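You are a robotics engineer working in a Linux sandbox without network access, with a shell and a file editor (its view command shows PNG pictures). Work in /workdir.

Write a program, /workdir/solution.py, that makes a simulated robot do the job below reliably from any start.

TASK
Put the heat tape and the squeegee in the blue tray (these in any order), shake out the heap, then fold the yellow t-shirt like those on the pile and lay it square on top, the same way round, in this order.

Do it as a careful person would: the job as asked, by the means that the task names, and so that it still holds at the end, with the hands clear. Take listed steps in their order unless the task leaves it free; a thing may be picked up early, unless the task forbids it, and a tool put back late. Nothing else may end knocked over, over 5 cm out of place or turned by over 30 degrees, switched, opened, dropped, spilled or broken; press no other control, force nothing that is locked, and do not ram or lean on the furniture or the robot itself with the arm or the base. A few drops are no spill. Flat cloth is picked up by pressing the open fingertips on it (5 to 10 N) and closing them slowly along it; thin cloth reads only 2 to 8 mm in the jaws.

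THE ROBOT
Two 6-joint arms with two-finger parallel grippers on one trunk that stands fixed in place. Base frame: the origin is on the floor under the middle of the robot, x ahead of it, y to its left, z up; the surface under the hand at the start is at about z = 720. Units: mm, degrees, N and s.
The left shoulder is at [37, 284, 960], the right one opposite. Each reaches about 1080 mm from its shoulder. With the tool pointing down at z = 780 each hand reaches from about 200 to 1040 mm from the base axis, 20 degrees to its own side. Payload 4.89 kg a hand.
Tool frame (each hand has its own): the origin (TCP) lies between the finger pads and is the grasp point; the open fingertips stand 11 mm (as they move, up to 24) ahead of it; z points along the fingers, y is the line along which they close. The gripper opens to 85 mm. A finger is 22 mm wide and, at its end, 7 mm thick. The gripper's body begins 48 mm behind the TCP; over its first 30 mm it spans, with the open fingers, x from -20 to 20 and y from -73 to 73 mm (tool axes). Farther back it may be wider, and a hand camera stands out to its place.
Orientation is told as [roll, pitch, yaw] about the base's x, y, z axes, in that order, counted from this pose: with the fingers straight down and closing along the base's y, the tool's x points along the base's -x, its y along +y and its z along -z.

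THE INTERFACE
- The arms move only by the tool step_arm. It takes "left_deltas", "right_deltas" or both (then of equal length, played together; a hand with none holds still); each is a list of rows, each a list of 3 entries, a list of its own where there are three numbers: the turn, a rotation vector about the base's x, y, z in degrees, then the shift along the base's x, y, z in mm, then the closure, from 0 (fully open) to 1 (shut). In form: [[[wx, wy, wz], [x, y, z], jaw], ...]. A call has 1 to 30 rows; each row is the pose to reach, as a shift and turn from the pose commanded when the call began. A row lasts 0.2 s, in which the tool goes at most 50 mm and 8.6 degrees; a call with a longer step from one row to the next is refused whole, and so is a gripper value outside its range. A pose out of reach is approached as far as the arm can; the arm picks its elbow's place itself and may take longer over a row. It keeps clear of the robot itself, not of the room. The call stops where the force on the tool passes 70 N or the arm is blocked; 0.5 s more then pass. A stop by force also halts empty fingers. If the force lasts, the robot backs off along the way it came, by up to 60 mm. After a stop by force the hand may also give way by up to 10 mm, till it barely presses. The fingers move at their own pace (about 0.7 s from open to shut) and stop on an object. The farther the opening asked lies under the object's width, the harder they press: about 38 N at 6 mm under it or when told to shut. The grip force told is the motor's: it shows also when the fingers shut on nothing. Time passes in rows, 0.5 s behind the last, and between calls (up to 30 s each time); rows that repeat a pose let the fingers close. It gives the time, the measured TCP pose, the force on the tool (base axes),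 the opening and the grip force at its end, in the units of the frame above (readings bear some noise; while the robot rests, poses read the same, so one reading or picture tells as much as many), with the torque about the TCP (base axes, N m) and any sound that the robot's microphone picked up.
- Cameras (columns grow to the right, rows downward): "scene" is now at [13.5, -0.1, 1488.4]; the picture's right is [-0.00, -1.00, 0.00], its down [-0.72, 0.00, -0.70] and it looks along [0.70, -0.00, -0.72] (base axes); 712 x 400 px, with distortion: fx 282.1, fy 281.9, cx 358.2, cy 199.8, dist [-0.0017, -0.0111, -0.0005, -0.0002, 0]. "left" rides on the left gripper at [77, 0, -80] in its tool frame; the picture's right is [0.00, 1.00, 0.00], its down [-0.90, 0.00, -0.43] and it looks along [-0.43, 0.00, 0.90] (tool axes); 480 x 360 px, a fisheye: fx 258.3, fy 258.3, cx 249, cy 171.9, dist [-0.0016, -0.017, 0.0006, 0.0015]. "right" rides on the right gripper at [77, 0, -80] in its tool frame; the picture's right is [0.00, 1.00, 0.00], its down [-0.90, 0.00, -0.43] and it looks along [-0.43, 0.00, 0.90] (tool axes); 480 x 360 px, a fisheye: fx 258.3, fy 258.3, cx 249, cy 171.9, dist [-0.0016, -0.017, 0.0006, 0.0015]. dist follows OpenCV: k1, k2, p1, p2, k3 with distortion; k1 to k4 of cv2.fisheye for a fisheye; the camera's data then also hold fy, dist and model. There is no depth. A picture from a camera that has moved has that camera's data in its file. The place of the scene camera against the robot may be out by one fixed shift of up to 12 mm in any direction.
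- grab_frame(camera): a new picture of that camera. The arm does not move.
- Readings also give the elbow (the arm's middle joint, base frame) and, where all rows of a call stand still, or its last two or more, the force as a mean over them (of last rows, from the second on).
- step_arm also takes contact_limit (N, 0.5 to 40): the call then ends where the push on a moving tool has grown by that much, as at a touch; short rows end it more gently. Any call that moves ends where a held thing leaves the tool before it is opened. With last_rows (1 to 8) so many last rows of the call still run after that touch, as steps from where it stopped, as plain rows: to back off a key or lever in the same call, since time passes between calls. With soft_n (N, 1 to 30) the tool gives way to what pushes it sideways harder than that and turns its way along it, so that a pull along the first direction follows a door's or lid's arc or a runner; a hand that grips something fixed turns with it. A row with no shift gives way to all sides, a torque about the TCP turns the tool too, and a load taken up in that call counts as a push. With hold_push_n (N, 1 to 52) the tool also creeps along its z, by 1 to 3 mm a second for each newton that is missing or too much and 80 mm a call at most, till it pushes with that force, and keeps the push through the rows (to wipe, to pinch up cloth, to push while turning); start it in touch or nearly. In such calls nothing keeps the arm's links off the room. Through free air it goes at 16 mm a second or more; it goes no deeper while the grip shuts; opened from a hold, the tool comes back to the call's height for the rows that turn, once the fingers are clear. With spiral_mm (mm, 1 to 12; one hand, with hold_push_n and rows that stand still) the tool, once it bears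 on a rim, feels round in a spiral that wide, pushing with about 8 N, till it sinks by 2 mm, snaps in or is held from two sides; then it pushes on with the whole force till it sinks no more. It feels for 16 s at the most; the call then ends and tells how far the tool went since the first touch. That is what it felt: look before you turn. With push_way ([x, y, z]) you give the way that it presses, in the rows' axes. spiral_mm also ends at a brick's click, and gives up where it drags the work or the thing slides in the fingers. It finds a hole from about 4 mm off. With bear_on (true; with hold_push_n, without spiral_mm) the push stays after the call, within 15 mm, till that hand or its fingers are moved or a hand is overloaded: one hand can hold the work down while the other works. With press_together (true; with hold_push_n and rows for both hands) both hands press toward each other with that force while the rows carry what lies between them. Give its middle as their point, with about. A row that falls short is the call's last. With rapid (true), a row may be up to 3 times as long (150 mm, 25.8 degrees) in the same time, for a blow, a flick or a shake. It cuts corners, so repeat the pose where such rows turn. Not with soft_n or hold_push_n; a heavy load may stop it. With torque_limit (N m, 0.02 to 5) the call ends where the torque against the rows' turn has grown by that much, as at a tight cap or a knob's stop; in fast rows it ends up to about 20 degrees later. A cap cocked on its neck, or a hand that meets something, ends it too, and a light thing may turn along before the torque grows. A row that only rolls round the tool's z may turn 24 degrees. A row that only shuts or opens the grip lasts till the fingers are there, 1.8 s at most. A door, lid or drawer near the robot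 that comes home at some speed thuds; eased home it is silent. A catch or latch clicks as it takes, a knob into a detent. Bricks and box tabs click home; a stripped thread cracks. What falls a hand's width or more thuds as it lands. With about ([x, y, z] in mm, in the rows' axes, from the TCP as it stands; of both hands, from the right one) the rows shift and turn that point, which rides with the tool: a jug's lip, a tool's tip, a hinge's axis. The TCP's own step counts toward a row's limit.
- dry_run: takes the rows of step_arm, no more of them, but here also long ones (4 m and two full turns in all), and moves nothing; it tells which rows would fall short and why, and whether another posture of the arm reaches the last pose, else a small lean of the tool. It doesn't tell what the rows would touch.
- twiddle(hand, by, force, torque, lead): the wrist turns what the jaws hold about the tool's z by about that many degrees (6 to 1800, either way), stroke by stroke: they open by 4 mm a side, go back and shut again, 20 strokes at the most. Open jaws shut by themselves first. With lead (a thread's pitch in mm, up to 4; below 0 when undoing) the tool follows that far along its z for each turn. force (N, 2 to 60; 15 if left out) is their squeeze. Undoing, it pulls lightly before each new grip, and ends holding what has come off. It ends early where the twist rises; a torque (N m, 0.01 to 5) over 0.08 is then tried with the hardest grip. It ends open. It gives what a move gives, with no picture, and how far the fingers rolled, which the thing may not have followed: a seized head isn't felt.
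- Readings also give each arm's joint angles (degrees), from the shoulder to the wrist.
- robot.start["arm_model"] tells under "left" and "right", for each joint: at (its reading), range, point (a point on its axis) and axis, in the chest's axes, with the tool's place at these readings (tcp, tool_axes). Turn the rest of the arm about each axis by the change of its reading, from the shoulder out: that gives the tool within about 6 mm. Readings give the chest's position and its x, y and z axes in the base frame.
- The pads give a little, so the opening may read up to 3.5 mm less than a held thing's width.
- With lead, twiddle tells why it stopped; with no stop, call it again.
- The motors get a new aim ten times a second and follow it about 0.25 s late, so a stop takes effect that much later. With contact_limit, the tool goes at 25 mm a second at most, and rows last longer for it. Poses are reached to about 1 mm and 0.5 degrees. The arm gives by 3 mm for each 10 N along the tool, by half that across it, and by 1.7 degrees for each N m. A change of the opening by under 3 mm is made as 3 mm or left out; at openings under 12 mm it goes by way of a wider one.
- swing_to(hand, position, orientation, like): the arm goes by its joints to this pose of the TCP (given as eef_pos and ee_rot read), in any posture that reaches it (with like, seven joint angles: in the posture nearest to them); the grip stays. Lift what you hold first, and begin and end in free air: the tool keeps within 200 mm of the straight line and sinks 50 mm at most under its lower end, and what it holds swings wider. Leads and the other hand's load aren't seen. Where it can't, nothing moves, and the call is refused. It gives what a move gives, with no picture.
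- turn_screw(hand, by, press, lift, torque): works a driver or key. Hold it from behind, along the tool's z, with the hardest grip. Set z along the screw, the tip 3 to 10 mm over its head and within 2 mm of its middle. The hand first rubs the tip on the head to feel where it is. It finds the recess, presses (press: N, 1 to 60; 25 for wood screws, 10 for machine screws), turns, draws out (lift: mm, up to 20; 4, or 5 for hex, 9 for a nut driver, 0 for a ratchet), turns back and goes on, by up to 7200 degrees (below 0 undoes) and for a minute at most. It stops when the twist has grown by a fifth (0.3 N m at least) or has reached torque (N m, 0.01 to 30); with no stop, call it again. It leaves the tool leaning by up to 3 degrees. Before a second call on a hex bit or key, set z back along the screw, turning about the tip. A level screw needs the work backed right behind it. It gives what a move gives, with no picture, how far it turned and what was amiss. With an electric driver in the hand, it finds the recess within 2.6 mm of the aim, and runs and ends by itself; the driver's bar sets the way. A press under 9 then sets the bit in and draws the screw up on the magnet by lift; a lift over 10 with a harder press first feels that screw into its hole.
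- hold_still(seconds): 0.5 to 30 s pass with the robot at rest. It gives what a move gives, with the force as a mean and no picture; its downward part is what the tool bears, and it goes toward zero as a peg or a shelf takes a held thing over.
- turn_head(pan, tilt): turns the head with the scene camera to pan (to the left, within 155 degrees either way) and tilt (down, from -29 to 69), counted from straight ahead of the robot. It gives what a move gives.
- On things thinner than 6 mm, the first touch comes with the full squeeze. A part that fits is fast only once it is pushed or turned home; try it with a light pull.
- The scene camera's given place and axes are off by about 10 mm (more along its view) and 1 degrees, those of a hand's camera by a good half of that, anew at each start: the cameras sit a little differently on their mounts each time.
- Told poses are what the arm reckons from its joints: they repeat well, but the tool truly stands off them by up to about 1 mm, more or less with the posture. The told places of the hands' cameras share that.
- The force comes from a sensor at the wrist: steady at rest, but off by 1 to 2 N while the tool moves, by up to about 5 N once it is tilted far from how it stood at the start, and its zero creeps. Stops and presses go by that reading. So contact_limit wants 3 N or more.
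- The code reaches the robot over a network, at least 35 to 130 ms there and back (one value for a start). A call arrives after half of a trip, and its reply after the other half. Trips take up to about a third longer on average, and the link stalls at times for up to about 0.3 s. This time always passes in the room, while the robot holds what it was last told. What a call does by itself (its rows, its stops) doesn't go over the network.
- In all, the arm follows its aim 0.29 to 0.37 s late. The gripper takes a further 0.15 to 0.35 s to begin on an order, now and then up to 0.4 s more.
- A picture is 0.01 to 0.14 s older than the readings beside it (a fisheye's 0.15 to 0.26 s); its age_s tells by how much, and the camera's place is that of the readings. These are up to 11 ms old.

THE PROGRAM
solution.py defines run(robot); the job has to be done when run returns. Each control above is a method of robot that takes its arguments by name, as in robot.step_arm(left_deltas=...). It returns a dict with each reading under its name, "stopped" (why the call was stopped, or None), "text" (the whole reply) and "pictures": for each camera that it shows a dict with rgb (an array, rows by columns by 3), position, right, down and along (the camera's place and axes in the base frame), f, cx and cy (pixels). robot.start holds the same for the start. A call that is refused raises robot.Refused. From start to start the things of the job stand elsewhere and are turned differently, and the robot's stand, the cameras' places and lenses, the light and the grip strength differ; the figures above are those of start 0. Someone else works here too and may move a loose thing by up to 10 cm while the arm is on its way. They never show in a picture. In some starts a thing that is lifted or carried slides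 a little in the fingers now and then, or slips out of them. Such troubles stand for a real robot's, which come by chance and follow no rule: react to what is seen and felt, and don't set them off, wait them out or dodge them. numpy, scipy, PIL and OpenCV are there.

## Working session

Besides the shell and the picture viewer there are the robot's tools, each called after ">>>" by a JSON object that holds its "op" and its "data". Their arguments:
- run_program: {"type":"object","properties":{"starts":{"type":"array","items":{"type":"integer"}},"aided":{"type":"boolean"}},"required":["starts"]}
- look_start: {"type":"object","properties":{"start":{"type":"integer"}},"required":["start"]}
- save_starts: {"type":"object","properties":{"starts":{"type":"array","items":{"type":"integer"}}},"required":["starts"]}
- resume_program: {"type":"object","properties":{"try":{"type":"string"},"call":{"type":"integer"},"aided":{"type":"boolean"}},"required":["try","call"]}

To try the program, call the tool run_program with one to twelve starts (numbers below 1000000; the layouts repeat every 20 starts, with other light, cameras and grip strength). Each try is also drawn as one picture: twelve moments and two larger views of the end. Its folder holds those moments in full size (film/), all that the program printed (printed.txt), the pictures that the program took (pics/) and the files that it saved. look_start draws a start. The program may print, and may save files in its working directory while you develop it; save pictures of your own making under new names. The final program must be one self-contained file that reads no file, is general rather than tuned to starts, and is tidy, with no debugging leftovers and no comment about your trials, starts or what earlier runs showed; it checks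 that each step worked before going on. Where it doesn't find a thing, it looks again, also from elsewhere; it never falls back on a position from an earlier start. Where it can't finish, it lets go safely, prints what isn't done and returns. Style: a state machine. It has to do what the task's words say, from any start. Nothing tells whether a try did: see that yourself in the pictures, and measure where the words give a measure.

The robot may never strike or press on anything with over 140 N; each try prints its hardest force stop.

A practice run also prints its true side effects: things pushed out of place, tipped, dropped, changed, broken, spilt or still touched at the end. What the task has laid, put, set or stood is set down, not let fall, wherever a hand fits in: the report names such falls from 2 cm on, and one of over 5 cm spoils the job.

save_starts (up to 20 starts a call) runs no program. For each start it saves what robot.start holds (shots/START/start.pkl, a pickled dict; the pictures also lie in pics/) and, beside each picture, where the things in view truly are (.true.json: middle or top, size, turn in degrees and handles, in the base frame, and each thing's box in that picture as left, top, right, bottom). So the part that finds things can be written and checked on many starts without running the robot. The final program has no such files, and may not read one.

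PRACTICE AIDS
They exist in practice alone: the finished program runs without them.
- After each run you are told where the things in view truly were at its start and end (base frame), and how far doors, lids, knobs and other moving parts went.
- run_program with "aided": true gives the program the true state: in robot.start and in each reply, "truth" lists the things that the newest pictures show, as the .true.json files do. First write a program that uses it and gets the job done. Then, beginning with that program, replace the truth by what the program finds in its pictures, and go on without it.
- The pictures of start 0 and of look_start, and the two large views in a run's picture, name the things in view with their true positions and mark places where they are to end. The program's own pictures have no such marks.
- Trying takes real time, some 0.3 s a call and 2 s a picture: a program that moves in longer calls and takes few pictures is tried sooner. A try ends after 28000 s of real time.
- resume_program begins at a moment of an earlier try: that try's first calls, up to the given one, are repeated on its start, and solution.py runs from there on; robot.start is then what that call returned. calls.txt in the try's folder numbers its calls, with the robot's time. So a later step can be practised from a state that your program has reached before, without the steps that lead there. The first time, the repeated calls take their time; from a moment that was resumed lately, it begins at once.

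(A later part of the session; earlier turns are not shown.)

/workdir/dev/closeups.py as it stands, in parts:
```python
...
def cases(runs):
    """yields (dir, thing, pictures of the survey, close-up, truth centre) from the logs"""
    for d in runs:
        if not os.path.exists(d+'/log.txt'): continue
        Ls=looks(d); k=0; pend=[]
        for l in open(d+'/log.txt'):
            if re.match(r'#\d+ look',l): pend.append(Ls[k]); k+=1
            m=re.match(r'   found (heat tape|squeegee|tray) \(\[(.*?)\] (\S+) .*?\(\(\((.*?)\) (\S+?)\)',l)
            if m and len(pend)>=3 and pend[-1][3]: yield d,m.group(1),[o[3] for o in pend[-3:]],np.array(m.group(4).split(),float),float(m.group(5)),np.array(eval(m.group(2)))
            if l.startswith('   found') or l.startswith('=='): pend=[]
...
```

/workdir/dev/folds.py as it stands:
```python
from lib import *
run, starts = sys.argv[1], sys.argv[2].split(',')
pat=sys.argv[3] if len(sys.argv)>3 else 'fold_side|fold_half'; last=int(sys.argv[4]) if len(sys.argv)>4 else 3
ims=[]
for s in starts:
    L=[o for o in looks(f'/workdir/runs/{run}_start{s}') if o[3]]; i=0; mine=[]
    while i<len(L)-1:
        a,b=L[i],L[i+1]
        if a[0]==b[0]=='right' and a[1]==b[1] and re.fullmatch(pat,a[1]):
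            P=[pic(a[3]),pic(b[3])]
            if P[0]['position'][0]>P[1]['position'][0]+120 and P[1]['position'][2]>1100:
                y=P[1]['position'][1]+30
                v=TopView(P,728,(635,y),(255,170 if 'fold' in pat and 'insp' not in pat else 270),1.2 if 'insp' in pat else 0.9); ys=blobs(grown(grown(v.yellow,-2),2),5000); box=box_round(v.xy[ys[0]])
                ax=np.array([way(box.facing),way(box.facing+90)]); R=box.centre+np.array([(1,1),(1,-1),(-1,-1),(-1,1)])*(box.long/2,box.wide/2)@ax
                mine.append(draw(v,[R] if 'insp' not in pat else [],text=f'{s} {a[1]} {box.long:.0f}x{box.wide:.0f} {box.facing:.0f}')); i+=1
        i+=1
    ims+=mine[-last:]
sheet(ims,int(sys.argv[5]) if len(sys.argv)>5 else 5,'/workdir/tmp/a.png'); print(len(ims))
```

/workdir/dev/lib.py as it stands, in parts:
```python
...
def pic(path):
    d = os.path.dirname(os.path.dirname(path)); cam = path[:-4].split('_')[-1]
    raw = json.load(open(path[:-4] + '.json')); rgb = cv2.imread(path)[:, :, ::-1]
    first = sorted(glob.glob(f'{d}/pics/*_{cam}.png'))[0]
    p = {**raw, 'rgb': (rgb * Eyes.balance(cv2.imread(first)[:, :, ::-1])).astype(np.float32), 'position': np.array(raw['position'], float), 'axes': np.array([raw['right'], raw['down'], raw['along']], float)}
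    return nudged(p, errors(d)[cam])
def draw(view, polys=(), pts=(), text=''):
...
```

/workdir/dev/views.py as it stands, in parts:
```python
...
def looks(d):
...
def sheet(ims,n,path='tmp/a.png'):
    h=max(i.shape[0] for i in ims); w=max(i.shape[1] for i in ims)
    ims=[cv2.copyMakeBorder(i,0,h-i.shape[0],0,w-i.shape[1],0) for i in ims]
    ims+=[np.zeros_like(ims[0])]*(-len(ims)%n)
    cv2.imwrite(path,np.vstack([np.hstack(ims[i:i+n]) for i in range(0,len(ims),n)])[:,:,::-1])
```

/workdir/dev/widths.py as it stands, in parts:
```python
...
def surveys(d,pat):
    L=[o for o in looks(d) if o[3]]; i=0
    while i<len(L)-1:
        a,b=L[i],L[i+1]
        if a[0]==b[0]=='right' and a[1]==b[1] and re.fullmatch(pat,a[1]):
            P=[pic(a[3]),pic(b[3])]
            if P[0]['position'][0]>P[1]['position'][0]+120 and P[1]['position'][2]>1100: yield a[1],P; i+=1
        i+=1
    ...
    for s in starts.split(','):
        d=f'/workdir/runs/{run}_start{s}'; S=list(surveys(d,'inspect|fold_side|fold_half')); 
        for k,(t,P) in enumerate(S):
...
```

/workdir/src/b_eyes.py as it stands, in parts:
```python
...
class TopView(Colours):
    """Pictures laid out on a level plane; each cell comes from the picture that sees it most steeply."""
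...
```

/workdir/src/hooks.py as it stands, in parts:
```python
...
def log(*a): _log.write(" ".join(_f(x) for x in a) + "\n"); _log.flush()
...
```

View /workdir/tmp/a.png

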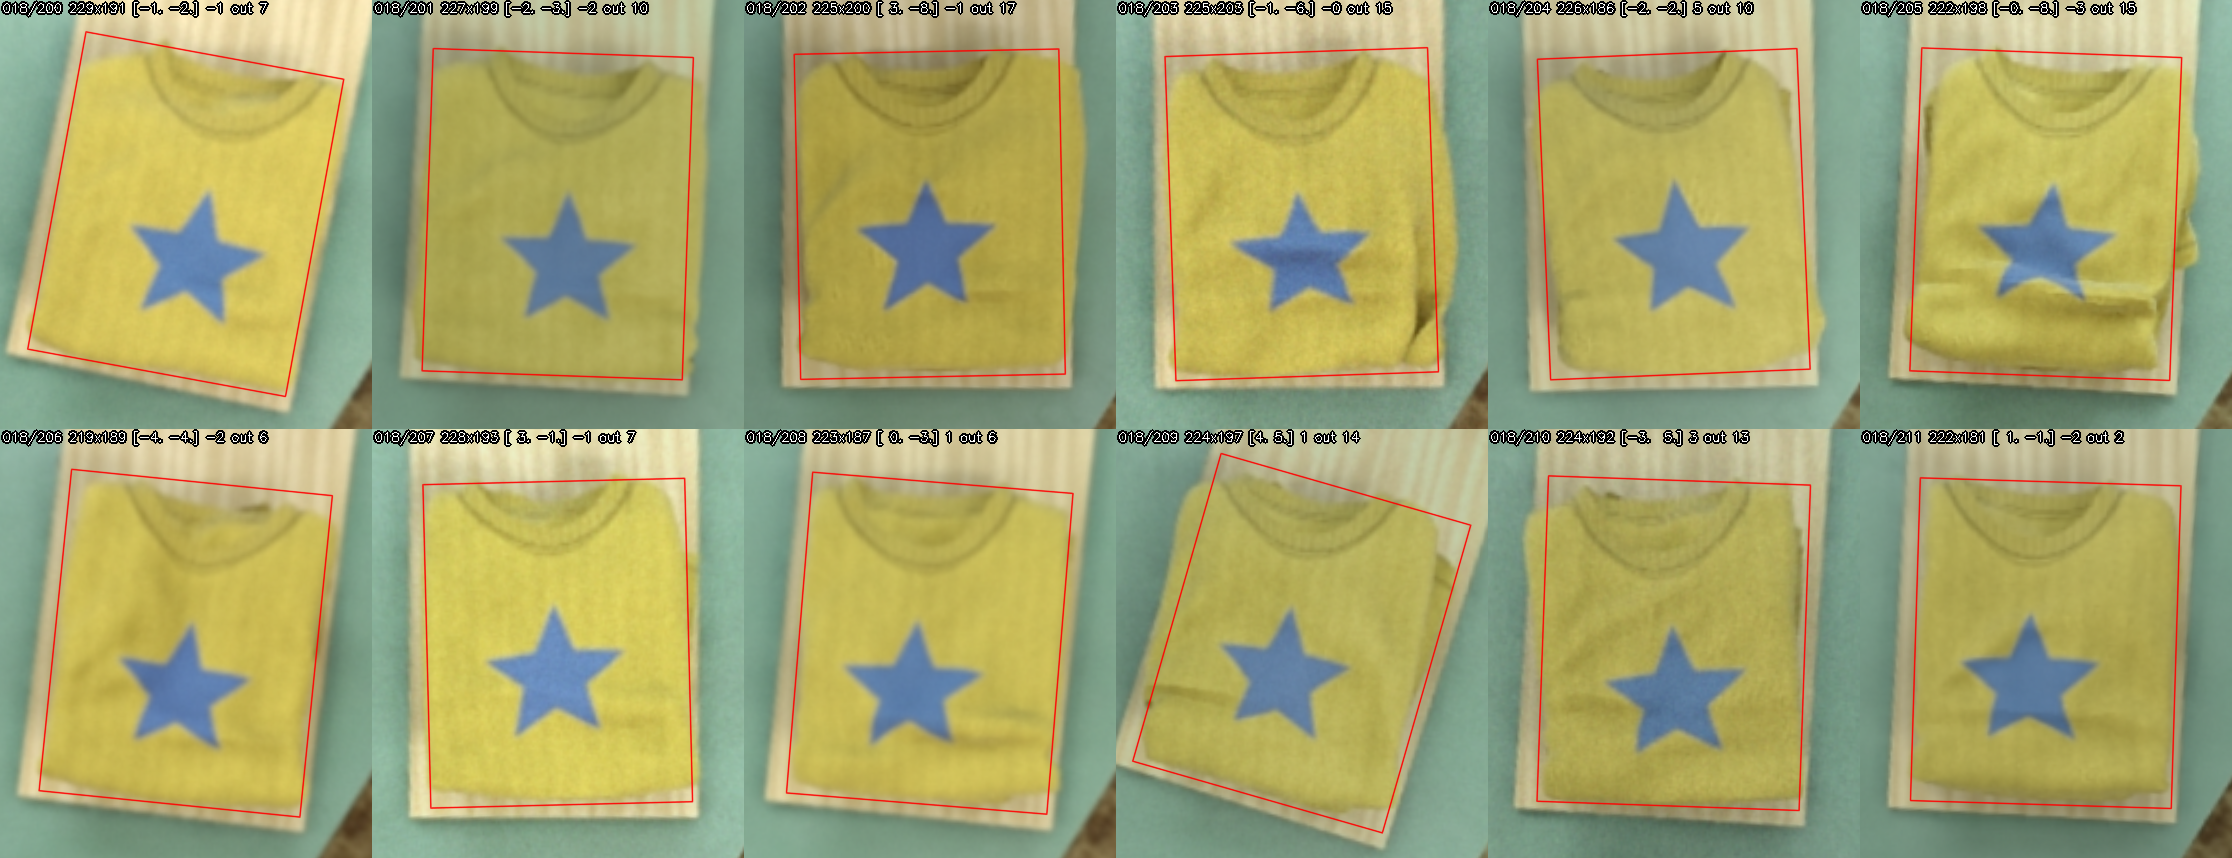

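```bash
cd /workdir/runs && for s in 200 205 207 209 210; do echo "--- $s"; grep -h -B4 "SETBACK" 018_start$s/log.txt | grep -v "look\|^--" | cut -c1-190 | awk '!seen[$0]++' | head -$([ $s = 205 ] && echo 44 || echo 18); done
```

```text
--- 200
#221 t=413.8 dt=2.2 rows=7 real=3 l[450, 450, 1050] F[0.4, -0.6, -1.4] w85.1 r[730, 32, 1050] F[0.2, -0.9, 0.2] w85.1 
#223 t=415.6 dt=1.8 rows=5 real=2 r[535, 31, 1095] F[0.1, -0.3, -0.2] w85.1 
   SETBACK the folded shirt measures 212 by 208 mm
#269 t=506.4 dt=3.0 rows=15 real=23 l[520, 306, 1194] F[-0.5, 0.1, -1.2] w0.0 r[520, -182, 1193] F[0.9, 0.3, -0.5] w4.2 stopped in row 12 (left hand): the force on the tool changed by as muc
#270 t=507.4 dt=1.0 rows=1 real=8 l[520, 303, 1194] F[0.0, 0.0, -0.6] w0.0 r[520, -179, 1194] F[0.6, -1.4, -0.3] w4.2 
   span 482.3
#271 t=509.7 dt=2.3 rows=8 real=16 l[520, 303, 1194] F[-0.2, -0.8, -0.9] w0.0 r[520, -179, 1195] F[0.1, -0.8, -0.4] w4.2 
   SETBACK the left hand holds no cloth
#410 t=840.6 dt=3.2 rows=8 real=23 r[707, 203, 746] F[-0.1, -0.5, 6.1] w4.2 
== lay_by_ends t=841
   !! tight: gap 220 reach -8 lay_by_ends (([500.0, 562.0, 1000.0] -90.0 [0.0, 0.0]) ([604.0, 219.0, 1160.0] 66.0 [0.0, 8.0]))
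#411 t=843.2 dt=2.6 rows=13 real=21 l[499, 562, 1000] F[0.5, 0.2, -1.0] w85.1 r[605, 218, 1147] F[0.0, -1.0, -0.9] w4.2 
   SETBACK the arms were stopped: a pose is out of reach
#419 t=856.0 dt=1.3 rows=3 real=8 l[381, 153, 742] F[-1.1, 0.7, 5.5] w45.6 
#420 t=864.3 dt=8.3 rows=8 real=65 l[381, 153, 747] F[-0.3, 0.0, 3.1] w6.5 
#421 t=867.6 dt=3.3 rows=13 real=29 l[520, 254, 1195] F[-0.5, 0.2, -1.1] w6.1 r[521, -131, 1194] F[0.5, -1.0, -0.3] w4.2 
#422 t=870.9 dt=3.3 rows=16 real=29 l[520, 321, 1194] F[0.7, 0.2, -1.3] w0.0 r[521, -198, 1194] F[0.3, -1.0, -0.1] w4.2 stopped in row 15 (left hand): the held thing left the tool; the comma
   SETBACK the arms were stopped: stopped in row 15 (left hand): the held thing left the tool; the commanded pose is now the measured one
--- 205
   found squeegee ([738.6, -404.7] 86.6 70.0 36.0) ()
#44 t=50.5 dt=2.0 rows=6 real=3 r[745, -296, 786] F[0.0, 0.0, 0.1] w74.5 
#45 t=52.5 dt=2.0 rows=11 real=3 r[745, -295, 763] F[0.3, 0.0, 1.2] w74.5 stopped in row 7 (right hand): the force on the tool changed by as much as was asked; the commanded pose now lies on
   SETBACK something is in the way of the fingers at the heat tape
   found squeegee ([739.3, -405.0] 86.7 70.0 36.0) ()
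#74 t=88.3 dt=3.5 rows=13 real=5 r[761, -322, 785] F[0.2, -0.3, -0.3] w74.5 
#75 t=90.0 dt=1.7 rows=11 real=4 r[761, -322, 774] F[-0.7, -0.1, 1.3] w74.5 stopped in row 5 (right hand): the force on the tool changed by as much as was asked; the commanded pose now lies 
   found squeegee ([738.8, -404.8] 86.6 70.0 36.0) ()
#104 t=124.7 dt=3.7 rows=13 real=5 r[762, -320, 785] F[-0.3, 0.0, 0.2] w74.5 
#105 t=126.2 dt=1.5 rows=11 real=3 r[761, -320, 773] F[-0.1, 0.7, 0.5] w74.5 stopped in row 5 (right hand): the force on the tool changed by as much as was asked; the commanded pose now lies
#106 t=128.8 dt=2.6 rows=6 real=4 r[761, -320, 783] F[-0.1, 0.2, -0.7] w45.1 
   SETBACK the heat tape is not between the fingers
#357 t=651.4 dt=2.3 rows=7 real=4 l[450, 451, 1050] F[0.0, -0.2, -0.5] w85.3 r[729, 24, 1051] F[-0.1, 0.6, 0.3] w84.8 
#359 t=653.2 dt=1.8 rows=5 real=2 r[534, 24, 1096] F[0.1, -0.1, 0.2] w84.8 
   SETBACK the folded shirt measures 216 by 206 mm
#551 t=1025.7 dt=5.6 rows=8 real=31 l[574, -107, 748] F[-0.8, 1.5, 3.8] w3.2 
== lay_by_ends t=1026
   !! tight: gap -3 reach 90 lay_by_ends (([567.0, -108.0, 821.0] -45.0 [22.0, -20.0]) ([529.0, -61.0, 1078.0] 16.0 [0.0, 0.0]))
#552 t=1027.7 dt=2.0 rows=15 real=18 l[568, -107, 816] F[-1.0, 0.7, -0.6] w3.2 r[528, -61, 1078] F[0.4, 0.3, 0.2] w84.8 
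   SETBACK the arms were stopped: a pose is out of reach
== recover t=1028
   !! tight: gap 4 reach 221 recover (([567.0, -80.0, 814.0] -49.0 [20.0, -18.0]) ([528.0, -61.0, 1078.0] 16.0 [0.0, -0.0]))
#553 t=1028.7 dt=1.0 rows=10 real=7 l[568, -107, 816] F[-1.2, 0.6, -0.7] w3.2 
   !! tight: gap -2 reach 221 recover (([568.0, -107.0, 816.0] -45.0 [22.0, -20.0]) ([528.0, -61.0, 1078.0] 16.0 [0.0, -0.0]))
#555 t=1031.7 dt=1.3 rows=3 real=1 r[528, -61, 1078] F[0.7, 0.2, 0.2] w84.8 
   !! tight: gap -34 reach 221 recover (([568.0, -107.0, 880.0] -45.0 [22.0, -20.0]) ([528.0, -61.0, 1078.0] 16.0 [0.0, -0.0]))
#556 t=1032.6 dt=0.9 rows=2 real=1 l[568, -107, 816] F[-1.0, 0.7, -0.5] w28.4 
#557 t=1033.5 dt=0.9 rows=1 real=1 r[528, -61, 1078] F[0.7, 0.3, 0.3] w84.8 
#558 t=1034.5 dt=1.0 rows=2 real=1 l[568, -107, 816] F[-0.8, 0.5, -0.6] w28.4 
#559 t=1035.4 dt=0.9 rows=1 real=1 r[528, -61, 1078] F[0.7, 0.3, 0.1] w84.8 
#560 t=1037.0 dt=1.6 rows=13 real=3 l[568, -107, 816] F[-1.2, 0.5, -0.5] w85.3 
#561 t=1037.9 dt=0.9 rows=9 real=2 r[528, -61, 1078] F[0.4, 0.4, 0.1] w84.8 
#562 t=1038.8 dt=0.9 rows=13 real=2 l[568, -107, 816] F[-1.0, 0.6, -0.5] w85.3 
#563 t=1039.8 dt=1.0 rows=9 real=2 r[528, -61, 1078] F[0.7, -0.1, -0.3] w84.8 
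== check_stack t=1040
#564 t=1041.6 dt=1.8 rows=10 real=3 l[567, -106, 817] F[-1.4, 0.2, -0.6] w85.3 r[554, -46, 1074] F[0.6, -0.2, 0.1] w84.8 
   !! tight: gap -16 reach 204 recover (([567.0, -106.0, 880.0] -45.0 [22.0, -20.0]) ([554.0, -46.0, 1074.0] 14.0 [1.0, 0.0]))
#570 t=1048.4 dt=1.0 rows=1 real=1 r[554, -48, 1075] F[0.5, -0.6, 0.2] w84.8 
   !! tight: gap -8 reach 204 recover (([558.0, -63.0, 893.0] -48.0 [20.0, -19.0]) ([554.0, -46.0, 1074.0] 14.0 [1.0, 0.0]))
#571 t=1049.3 dt=0.9 rows=13 real=2 l[562, -82, 888] F[-0.9, 0.1, -0.5] w85.3 
   !! tight: gap 1 reach 231 recover (([562.0, -82.0, 888.0] -47.0 [21.0, -19.0]) ([544.0, -87.0, 1072.0] 22.0 [1.0, 0.0]))
#572 t=1050.2 dt=0.9 rows=10 real=2 r[554, -47, 1075] F[0.6, -0.2, 0.1] w84.8 
   !! tight: gap 3 reach 204 recover (([553.0, -37.0, 901.0] -51.0 [19.0, -18.0]) ([554.0, -47.0, 1075.0] 14.0 [1.0, 0.0]))
#573 t=1051.2 dt=1.0 rows=12 real=2 l[562, -82, 887] F[-0.9, -0.1, -0.4] w85.3 
--- 207
   room 7.2 False
#68 t=86.3 dt=3.6 rows=13 real=5 r[785, -398, 791] F[0.1, -0.7, 0.4] w56.1 
#69 t=89.0 dt=2.7 rows=11 real=5 r[786, -398, 748] F[-0.4, 0.2, 2.0] w56.1 stopped in row 11 (right hand): the force on the tool changed by as much as was asked; the commanded pose now lies 
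#70 t=91.3 dt=2.3 rows=6 real=4 r[785, -398, 757] F[-0.8, 0.1, 0.1] w26.8 
   SETBACK the squeegee is not between the fingers
#383 t=718.4 dt=8.5 rows=8 real=62 l[517, -164, 750] F[0.1, -2.6, 7.5] w7.3 
== lay_by_ends t=718
   !! tight: gap -22 reach 84 lay_by_ends (([514.0, -159.0, 858.0] -66.0 [10.0, -20.0]) ([525.0, -114.0, 1069.0] 25.0 [0.0, 0.0]))
#384 t=719.7 dt=1.3 rows=14 real=9 l[514, -159, 838] F[0.1, -1.2, -1.2] w5.9 r[528, -80, 1076] F[-0.4, -0.1, -0.8] w85.1 
   SETBACK the arms were stopped: a pose is out of reach
== recover t=720
   !! tight: gap -22 reach 231 recover (([518.0, -131.0, 834.0] -68.0 [9.0, -19.0]) ([528.0, -80.0, 1076.0] 18.0 [-0.0, -0.0]))
#385 t=720.6 dt=0.9 rows=11 real=5 l[515, -159, 838] F[0.0, -1.0, -1.1] w5.9 
   !! tight: gap -22 reach 231 recover (([515.0, -159.0, 838.0] -65.0 [10.0, -21.0]) ([528.0, -80.0, 1076.0] 18.0 [-0.0, -0.0]))
#387 t=723.6 dt=1.3 rows=3 real=1 r[528, -80, 1076] F[0.2, -0.9, -0.5] w85.1 
   !! tight: gap -28 reach 231 recover (([515.0, -159.0, 880.0] -65.0 [10.0, -21.0]) ([528.0, -80.0, 1076.0] 18.0 [-0.0, -0.0]))
#388 t=724.6 dt=1.0 rows=1 real=1 l[514, -159, 842] F[0.0, -1.0, -1.0] w31.2 
   !! tight: gap -21 reach 231 recover (([514.0, -159.0, 842.0] -65.0 [10.0, -21.0]) ([528.0, -80.0, 1076.0] 18.0 [-0.0, -0.0]))
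--- 209
#121 t=187.7 dt=3.2 rows=15 real=49 l[520, 342, 1194] F[-0.1, 1.0, -0.2] w3.5 r[520, -150, 1194] F[0.1, -0.2, 0.4] w0.0 stopped in row 13 (left hand): the force on the tool changed by as muc
#122 t=188.6 dt=0.9 rows=1 real=14 l[520, 339, 1194] F[0.3, 1.0, -0.6] w3.5 r[520, -147, 1194] F[-0.1, -0.3, 0.4] w0.0 
   span 485.2
#123 t=190.9 dt=2.3 rows=8 real=43 l[520, 338, 1195] F[0.0, 0.6, -0.8] w3.5 r[520, -147, 1194] F[-0.1, 0.0, 0.2] w0.0 
   SETBACK the right hand holds no cloth
--- 210
#208 t=376.5 dt=3.9 rows=8 real=28 r[708, 222, 748] F[0.5, -1.0, 6.6] w3.0 
== lay_by_ends t=376
   !! tight: gap 219 reach -16 lay_by_ends (([500.0, 568.0, 1000.0] -90.0 [0.0, 0.0]) ([603.0, 232.0, 1160.0] 60.0 [0.0, 8.0]))
#209 t=379.0 dt=2.5 rows=14 real=25 l[500, 568, 1000] F[0.1, 0.0, 0.5] w84.7 r[613, 230, 1118] F[0.0, -0.3, -1.2] w3.0 
   SETBACK the arms were stopped: a pose is out of reach
```

```bash
cd /workdir/runs && for s in 200 201 202 203 204 205 206 207 208 209 210 211; do echo -n "$s: "; grep -h "^   print\|^   pile" 018_start$s/log.txt | tail -n +3 | sed 's/   pile (\[.*\] \(\S* \S* \S*\)) out \(\S*\).*/pile \1 out \2;/; s/   print \[\S* \S* \(\S*\)\] was .* off /z \1 off /' | tr '\n' ' '; echo; done; cd ../dev; python3 folds.py 018 203,200,205,207 'fold_side|fold_half' 12 9
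```

```text
200: z 795.7 off [13.2, -11.6] pile -11.4 227.7 189.6 out 6.2; 
201: z 793.1 off [10.2, -8.0] pile -4.0 225.1 197.2 out 9.5; 
202: z 801.3 off [17.9, 2.6] pile 0.0 224.0 198.0 out 15.8; 
203: z 802.3 off [12.4, -1.2] pile 1.8 223.8 201.6 out 14.7; 
204: z 801.4 off [15.4, -5.8] pile 7.1 224.1 184.6 out 7.5; 
205: z 801.8 off [6.4, 6.0] pile -3.7 224.0 200.9 out 22.1; pile -2.3 227.5 182.3 out 0.6; z 796.5 off [20.5, -0.2] pile -5.4 220.0 196.9 out 14.1; 
206: z 796.4 off [9.5, -1.2] pile -7.7 218.2 187.3 out 5.5; 
207: z 791.1 off [24.0, 7.2] pile 1.5 229.5 198.1 out 10.0; pile 1.4 227.9 183.5 out 1.2; z 794.9 off [26.3, -0.6] pile 4.8 228.7 191.4 out 8.6; pile 1.7 226.4 183.3 out 0.3; z 797.8 off [20.3, 2.0] pile 0.4 226.0 191.4 out 6.5; 
208: z 800.7 off [8.7, 8.2] pile -3.8 221.3 186.5 out 5.4; 
209: z 792.5 off [17.5, 5.4] pile -14.9 222.8 196.4 out 13.4; 
210: z 799.8 off [6.7, -2.9] pile 1.6 222.7 191.0 out 12.9; 
211: z 802.1 off [15.5, 9.7] pile -3.3 220.3 180.5 out 0.7; 
27
```

View /workdir/tmp/a.png

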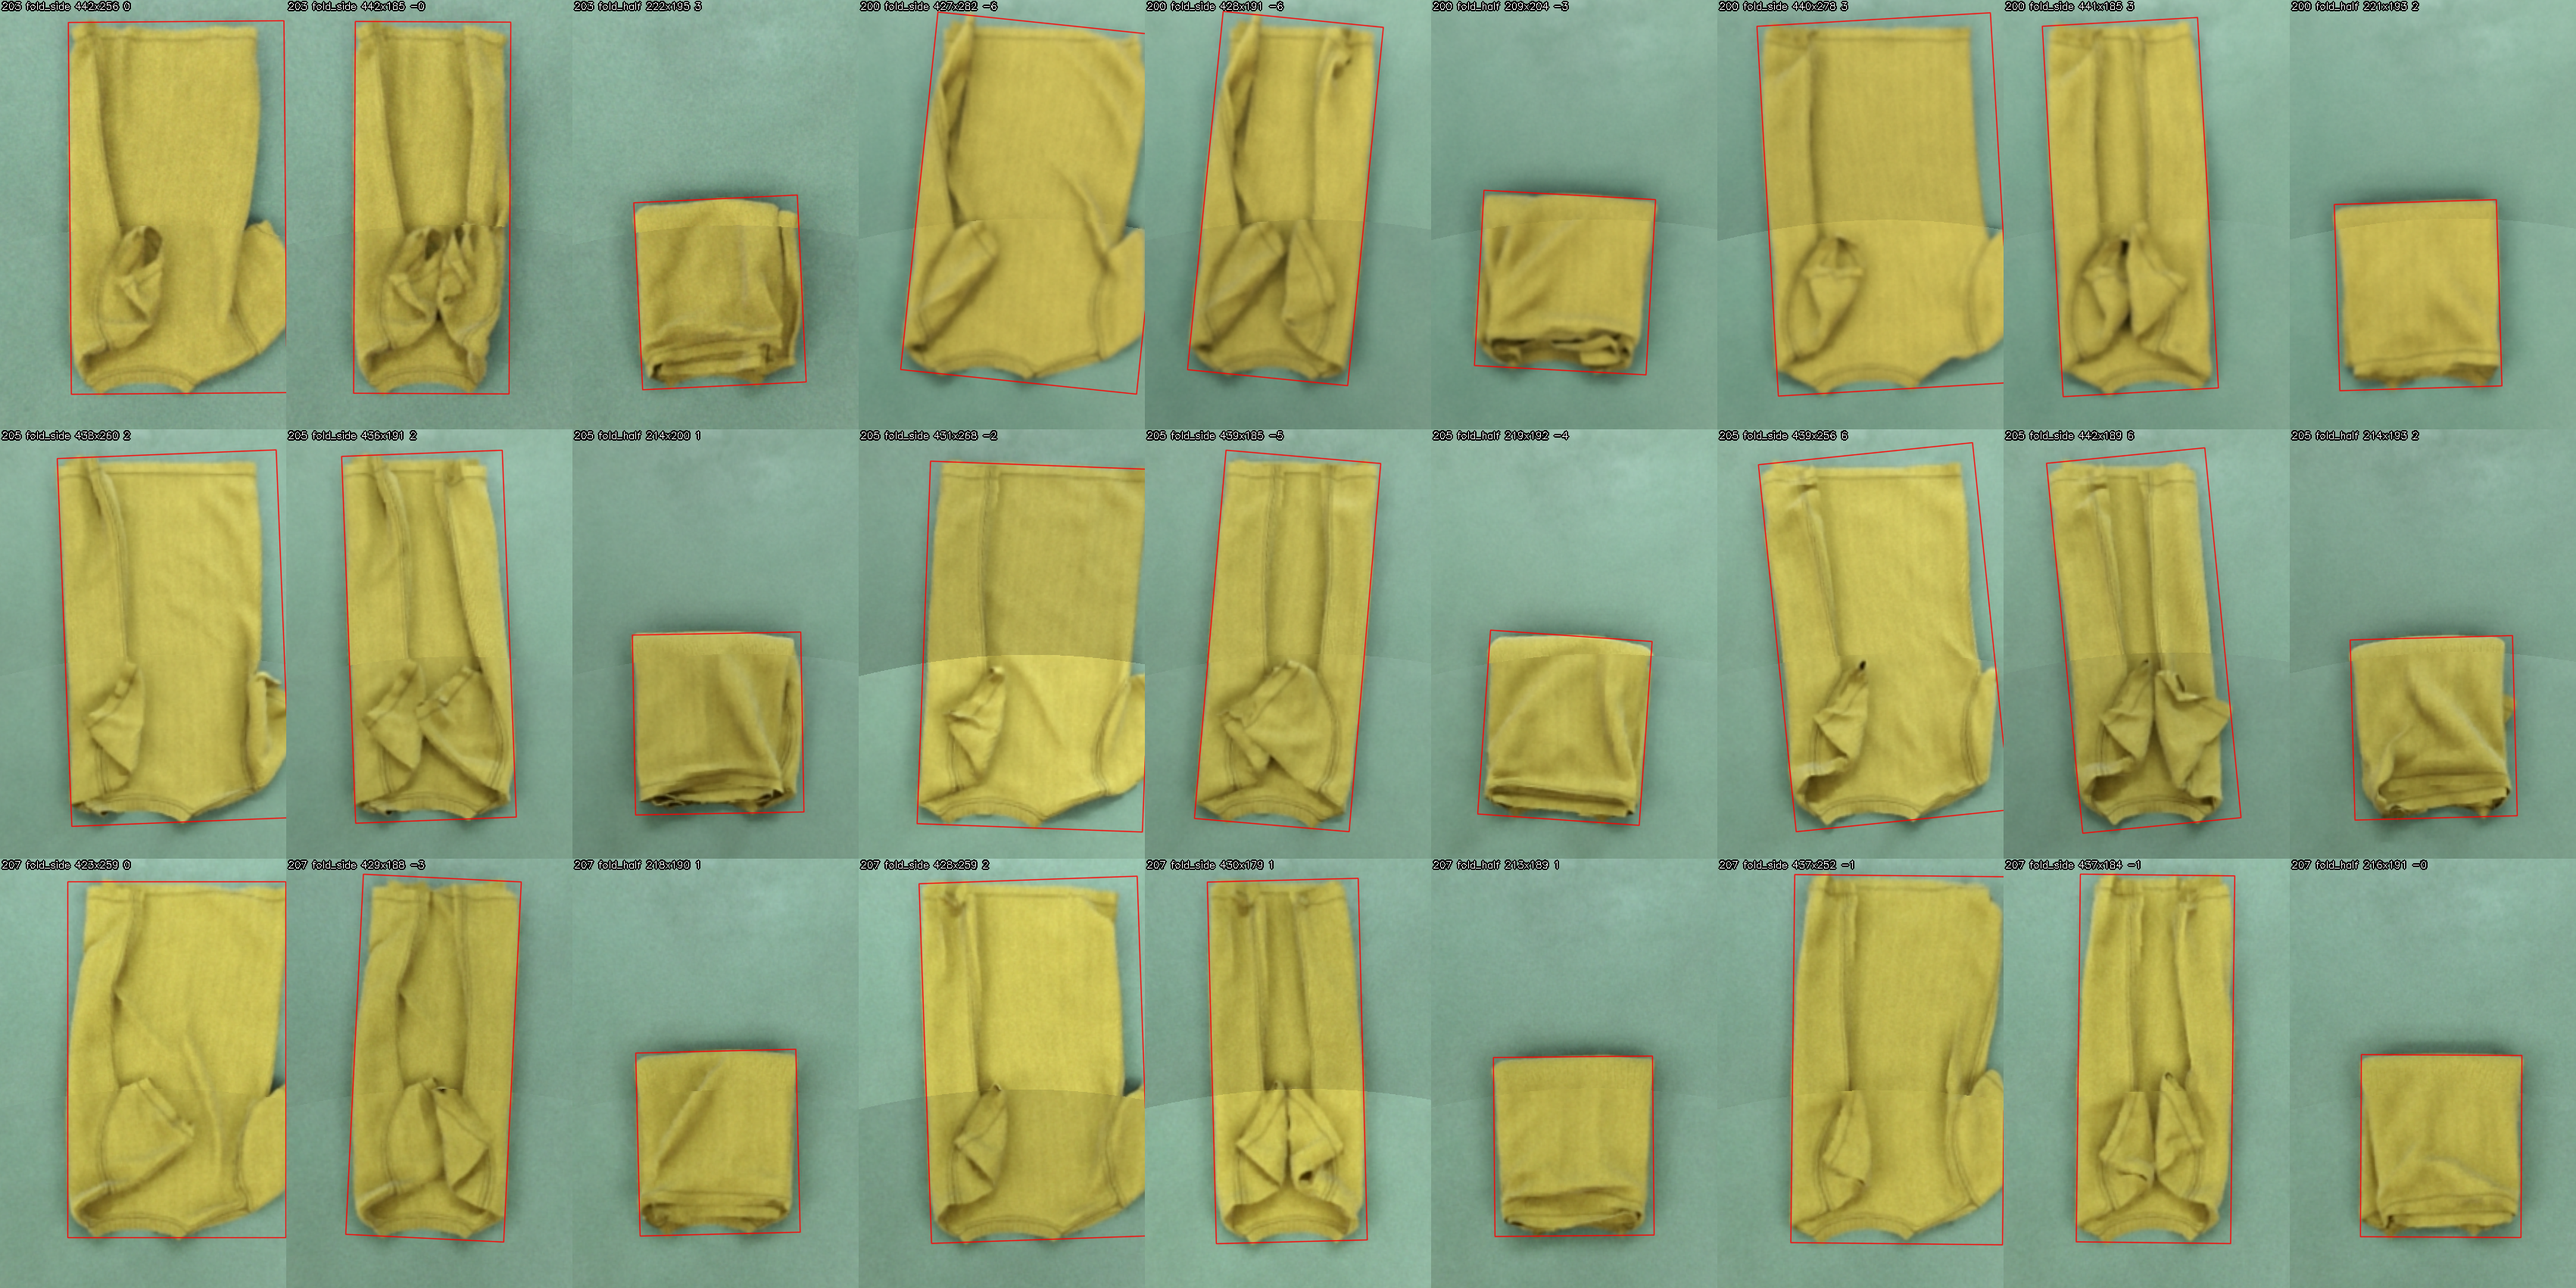

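```bash
cd /workdir/dev && cat > lays.py <<'EOF'
from widths import *
# usage: lays.py RUN:starts ... -> the views on which is_smooth was judged
ims=[]
def tile(P,text):
    v=TopView(P,724,(630,P[1]['position'][1]+30),(250,255),1.7); return draw(v,text=text)
for arg in sys.argv[1:]:
    run,starts=arg.split(':')
    for s in starts.split(','):
        d=f'/workdir/runs/{run}_start{s}'; L=looks(d); k=0; lines=open(d+'/log.txt').read().split('\n')
        for i,l in enumerate(lines):
            if re.match(r'#\d+ look',l): k+=1
            if re.match('note (SMOOTH|rough)',l): ims.append(tile([pic(L[k-2][3]),pic(L[k-1][3])],s+' '+l[5:].replace('SMOOTH','OK').replace('rough','--').split(':')[0]+l[l.index(',sh'):]))
            if run=='014' and re.match('note (hem|wide)',l):
                ims.append(tile([pic(L[k-2][3]),pic(L[k-1][3])],s+' before '+l[5:]))
                if k+2<len(L): ims.append(tile([pic(L[k+1][3]),pic(L[k+2][3])],s+' after '+l[5:]))
sheet(ims,7,'/workdir/tmp/a.png'); print(len(ims))
EOF
python3 lays.py 018:200,201,202,203,204,205,206,207,208,209,210,211 014:2,5,10,6,12,1,13
```

```text
36
```

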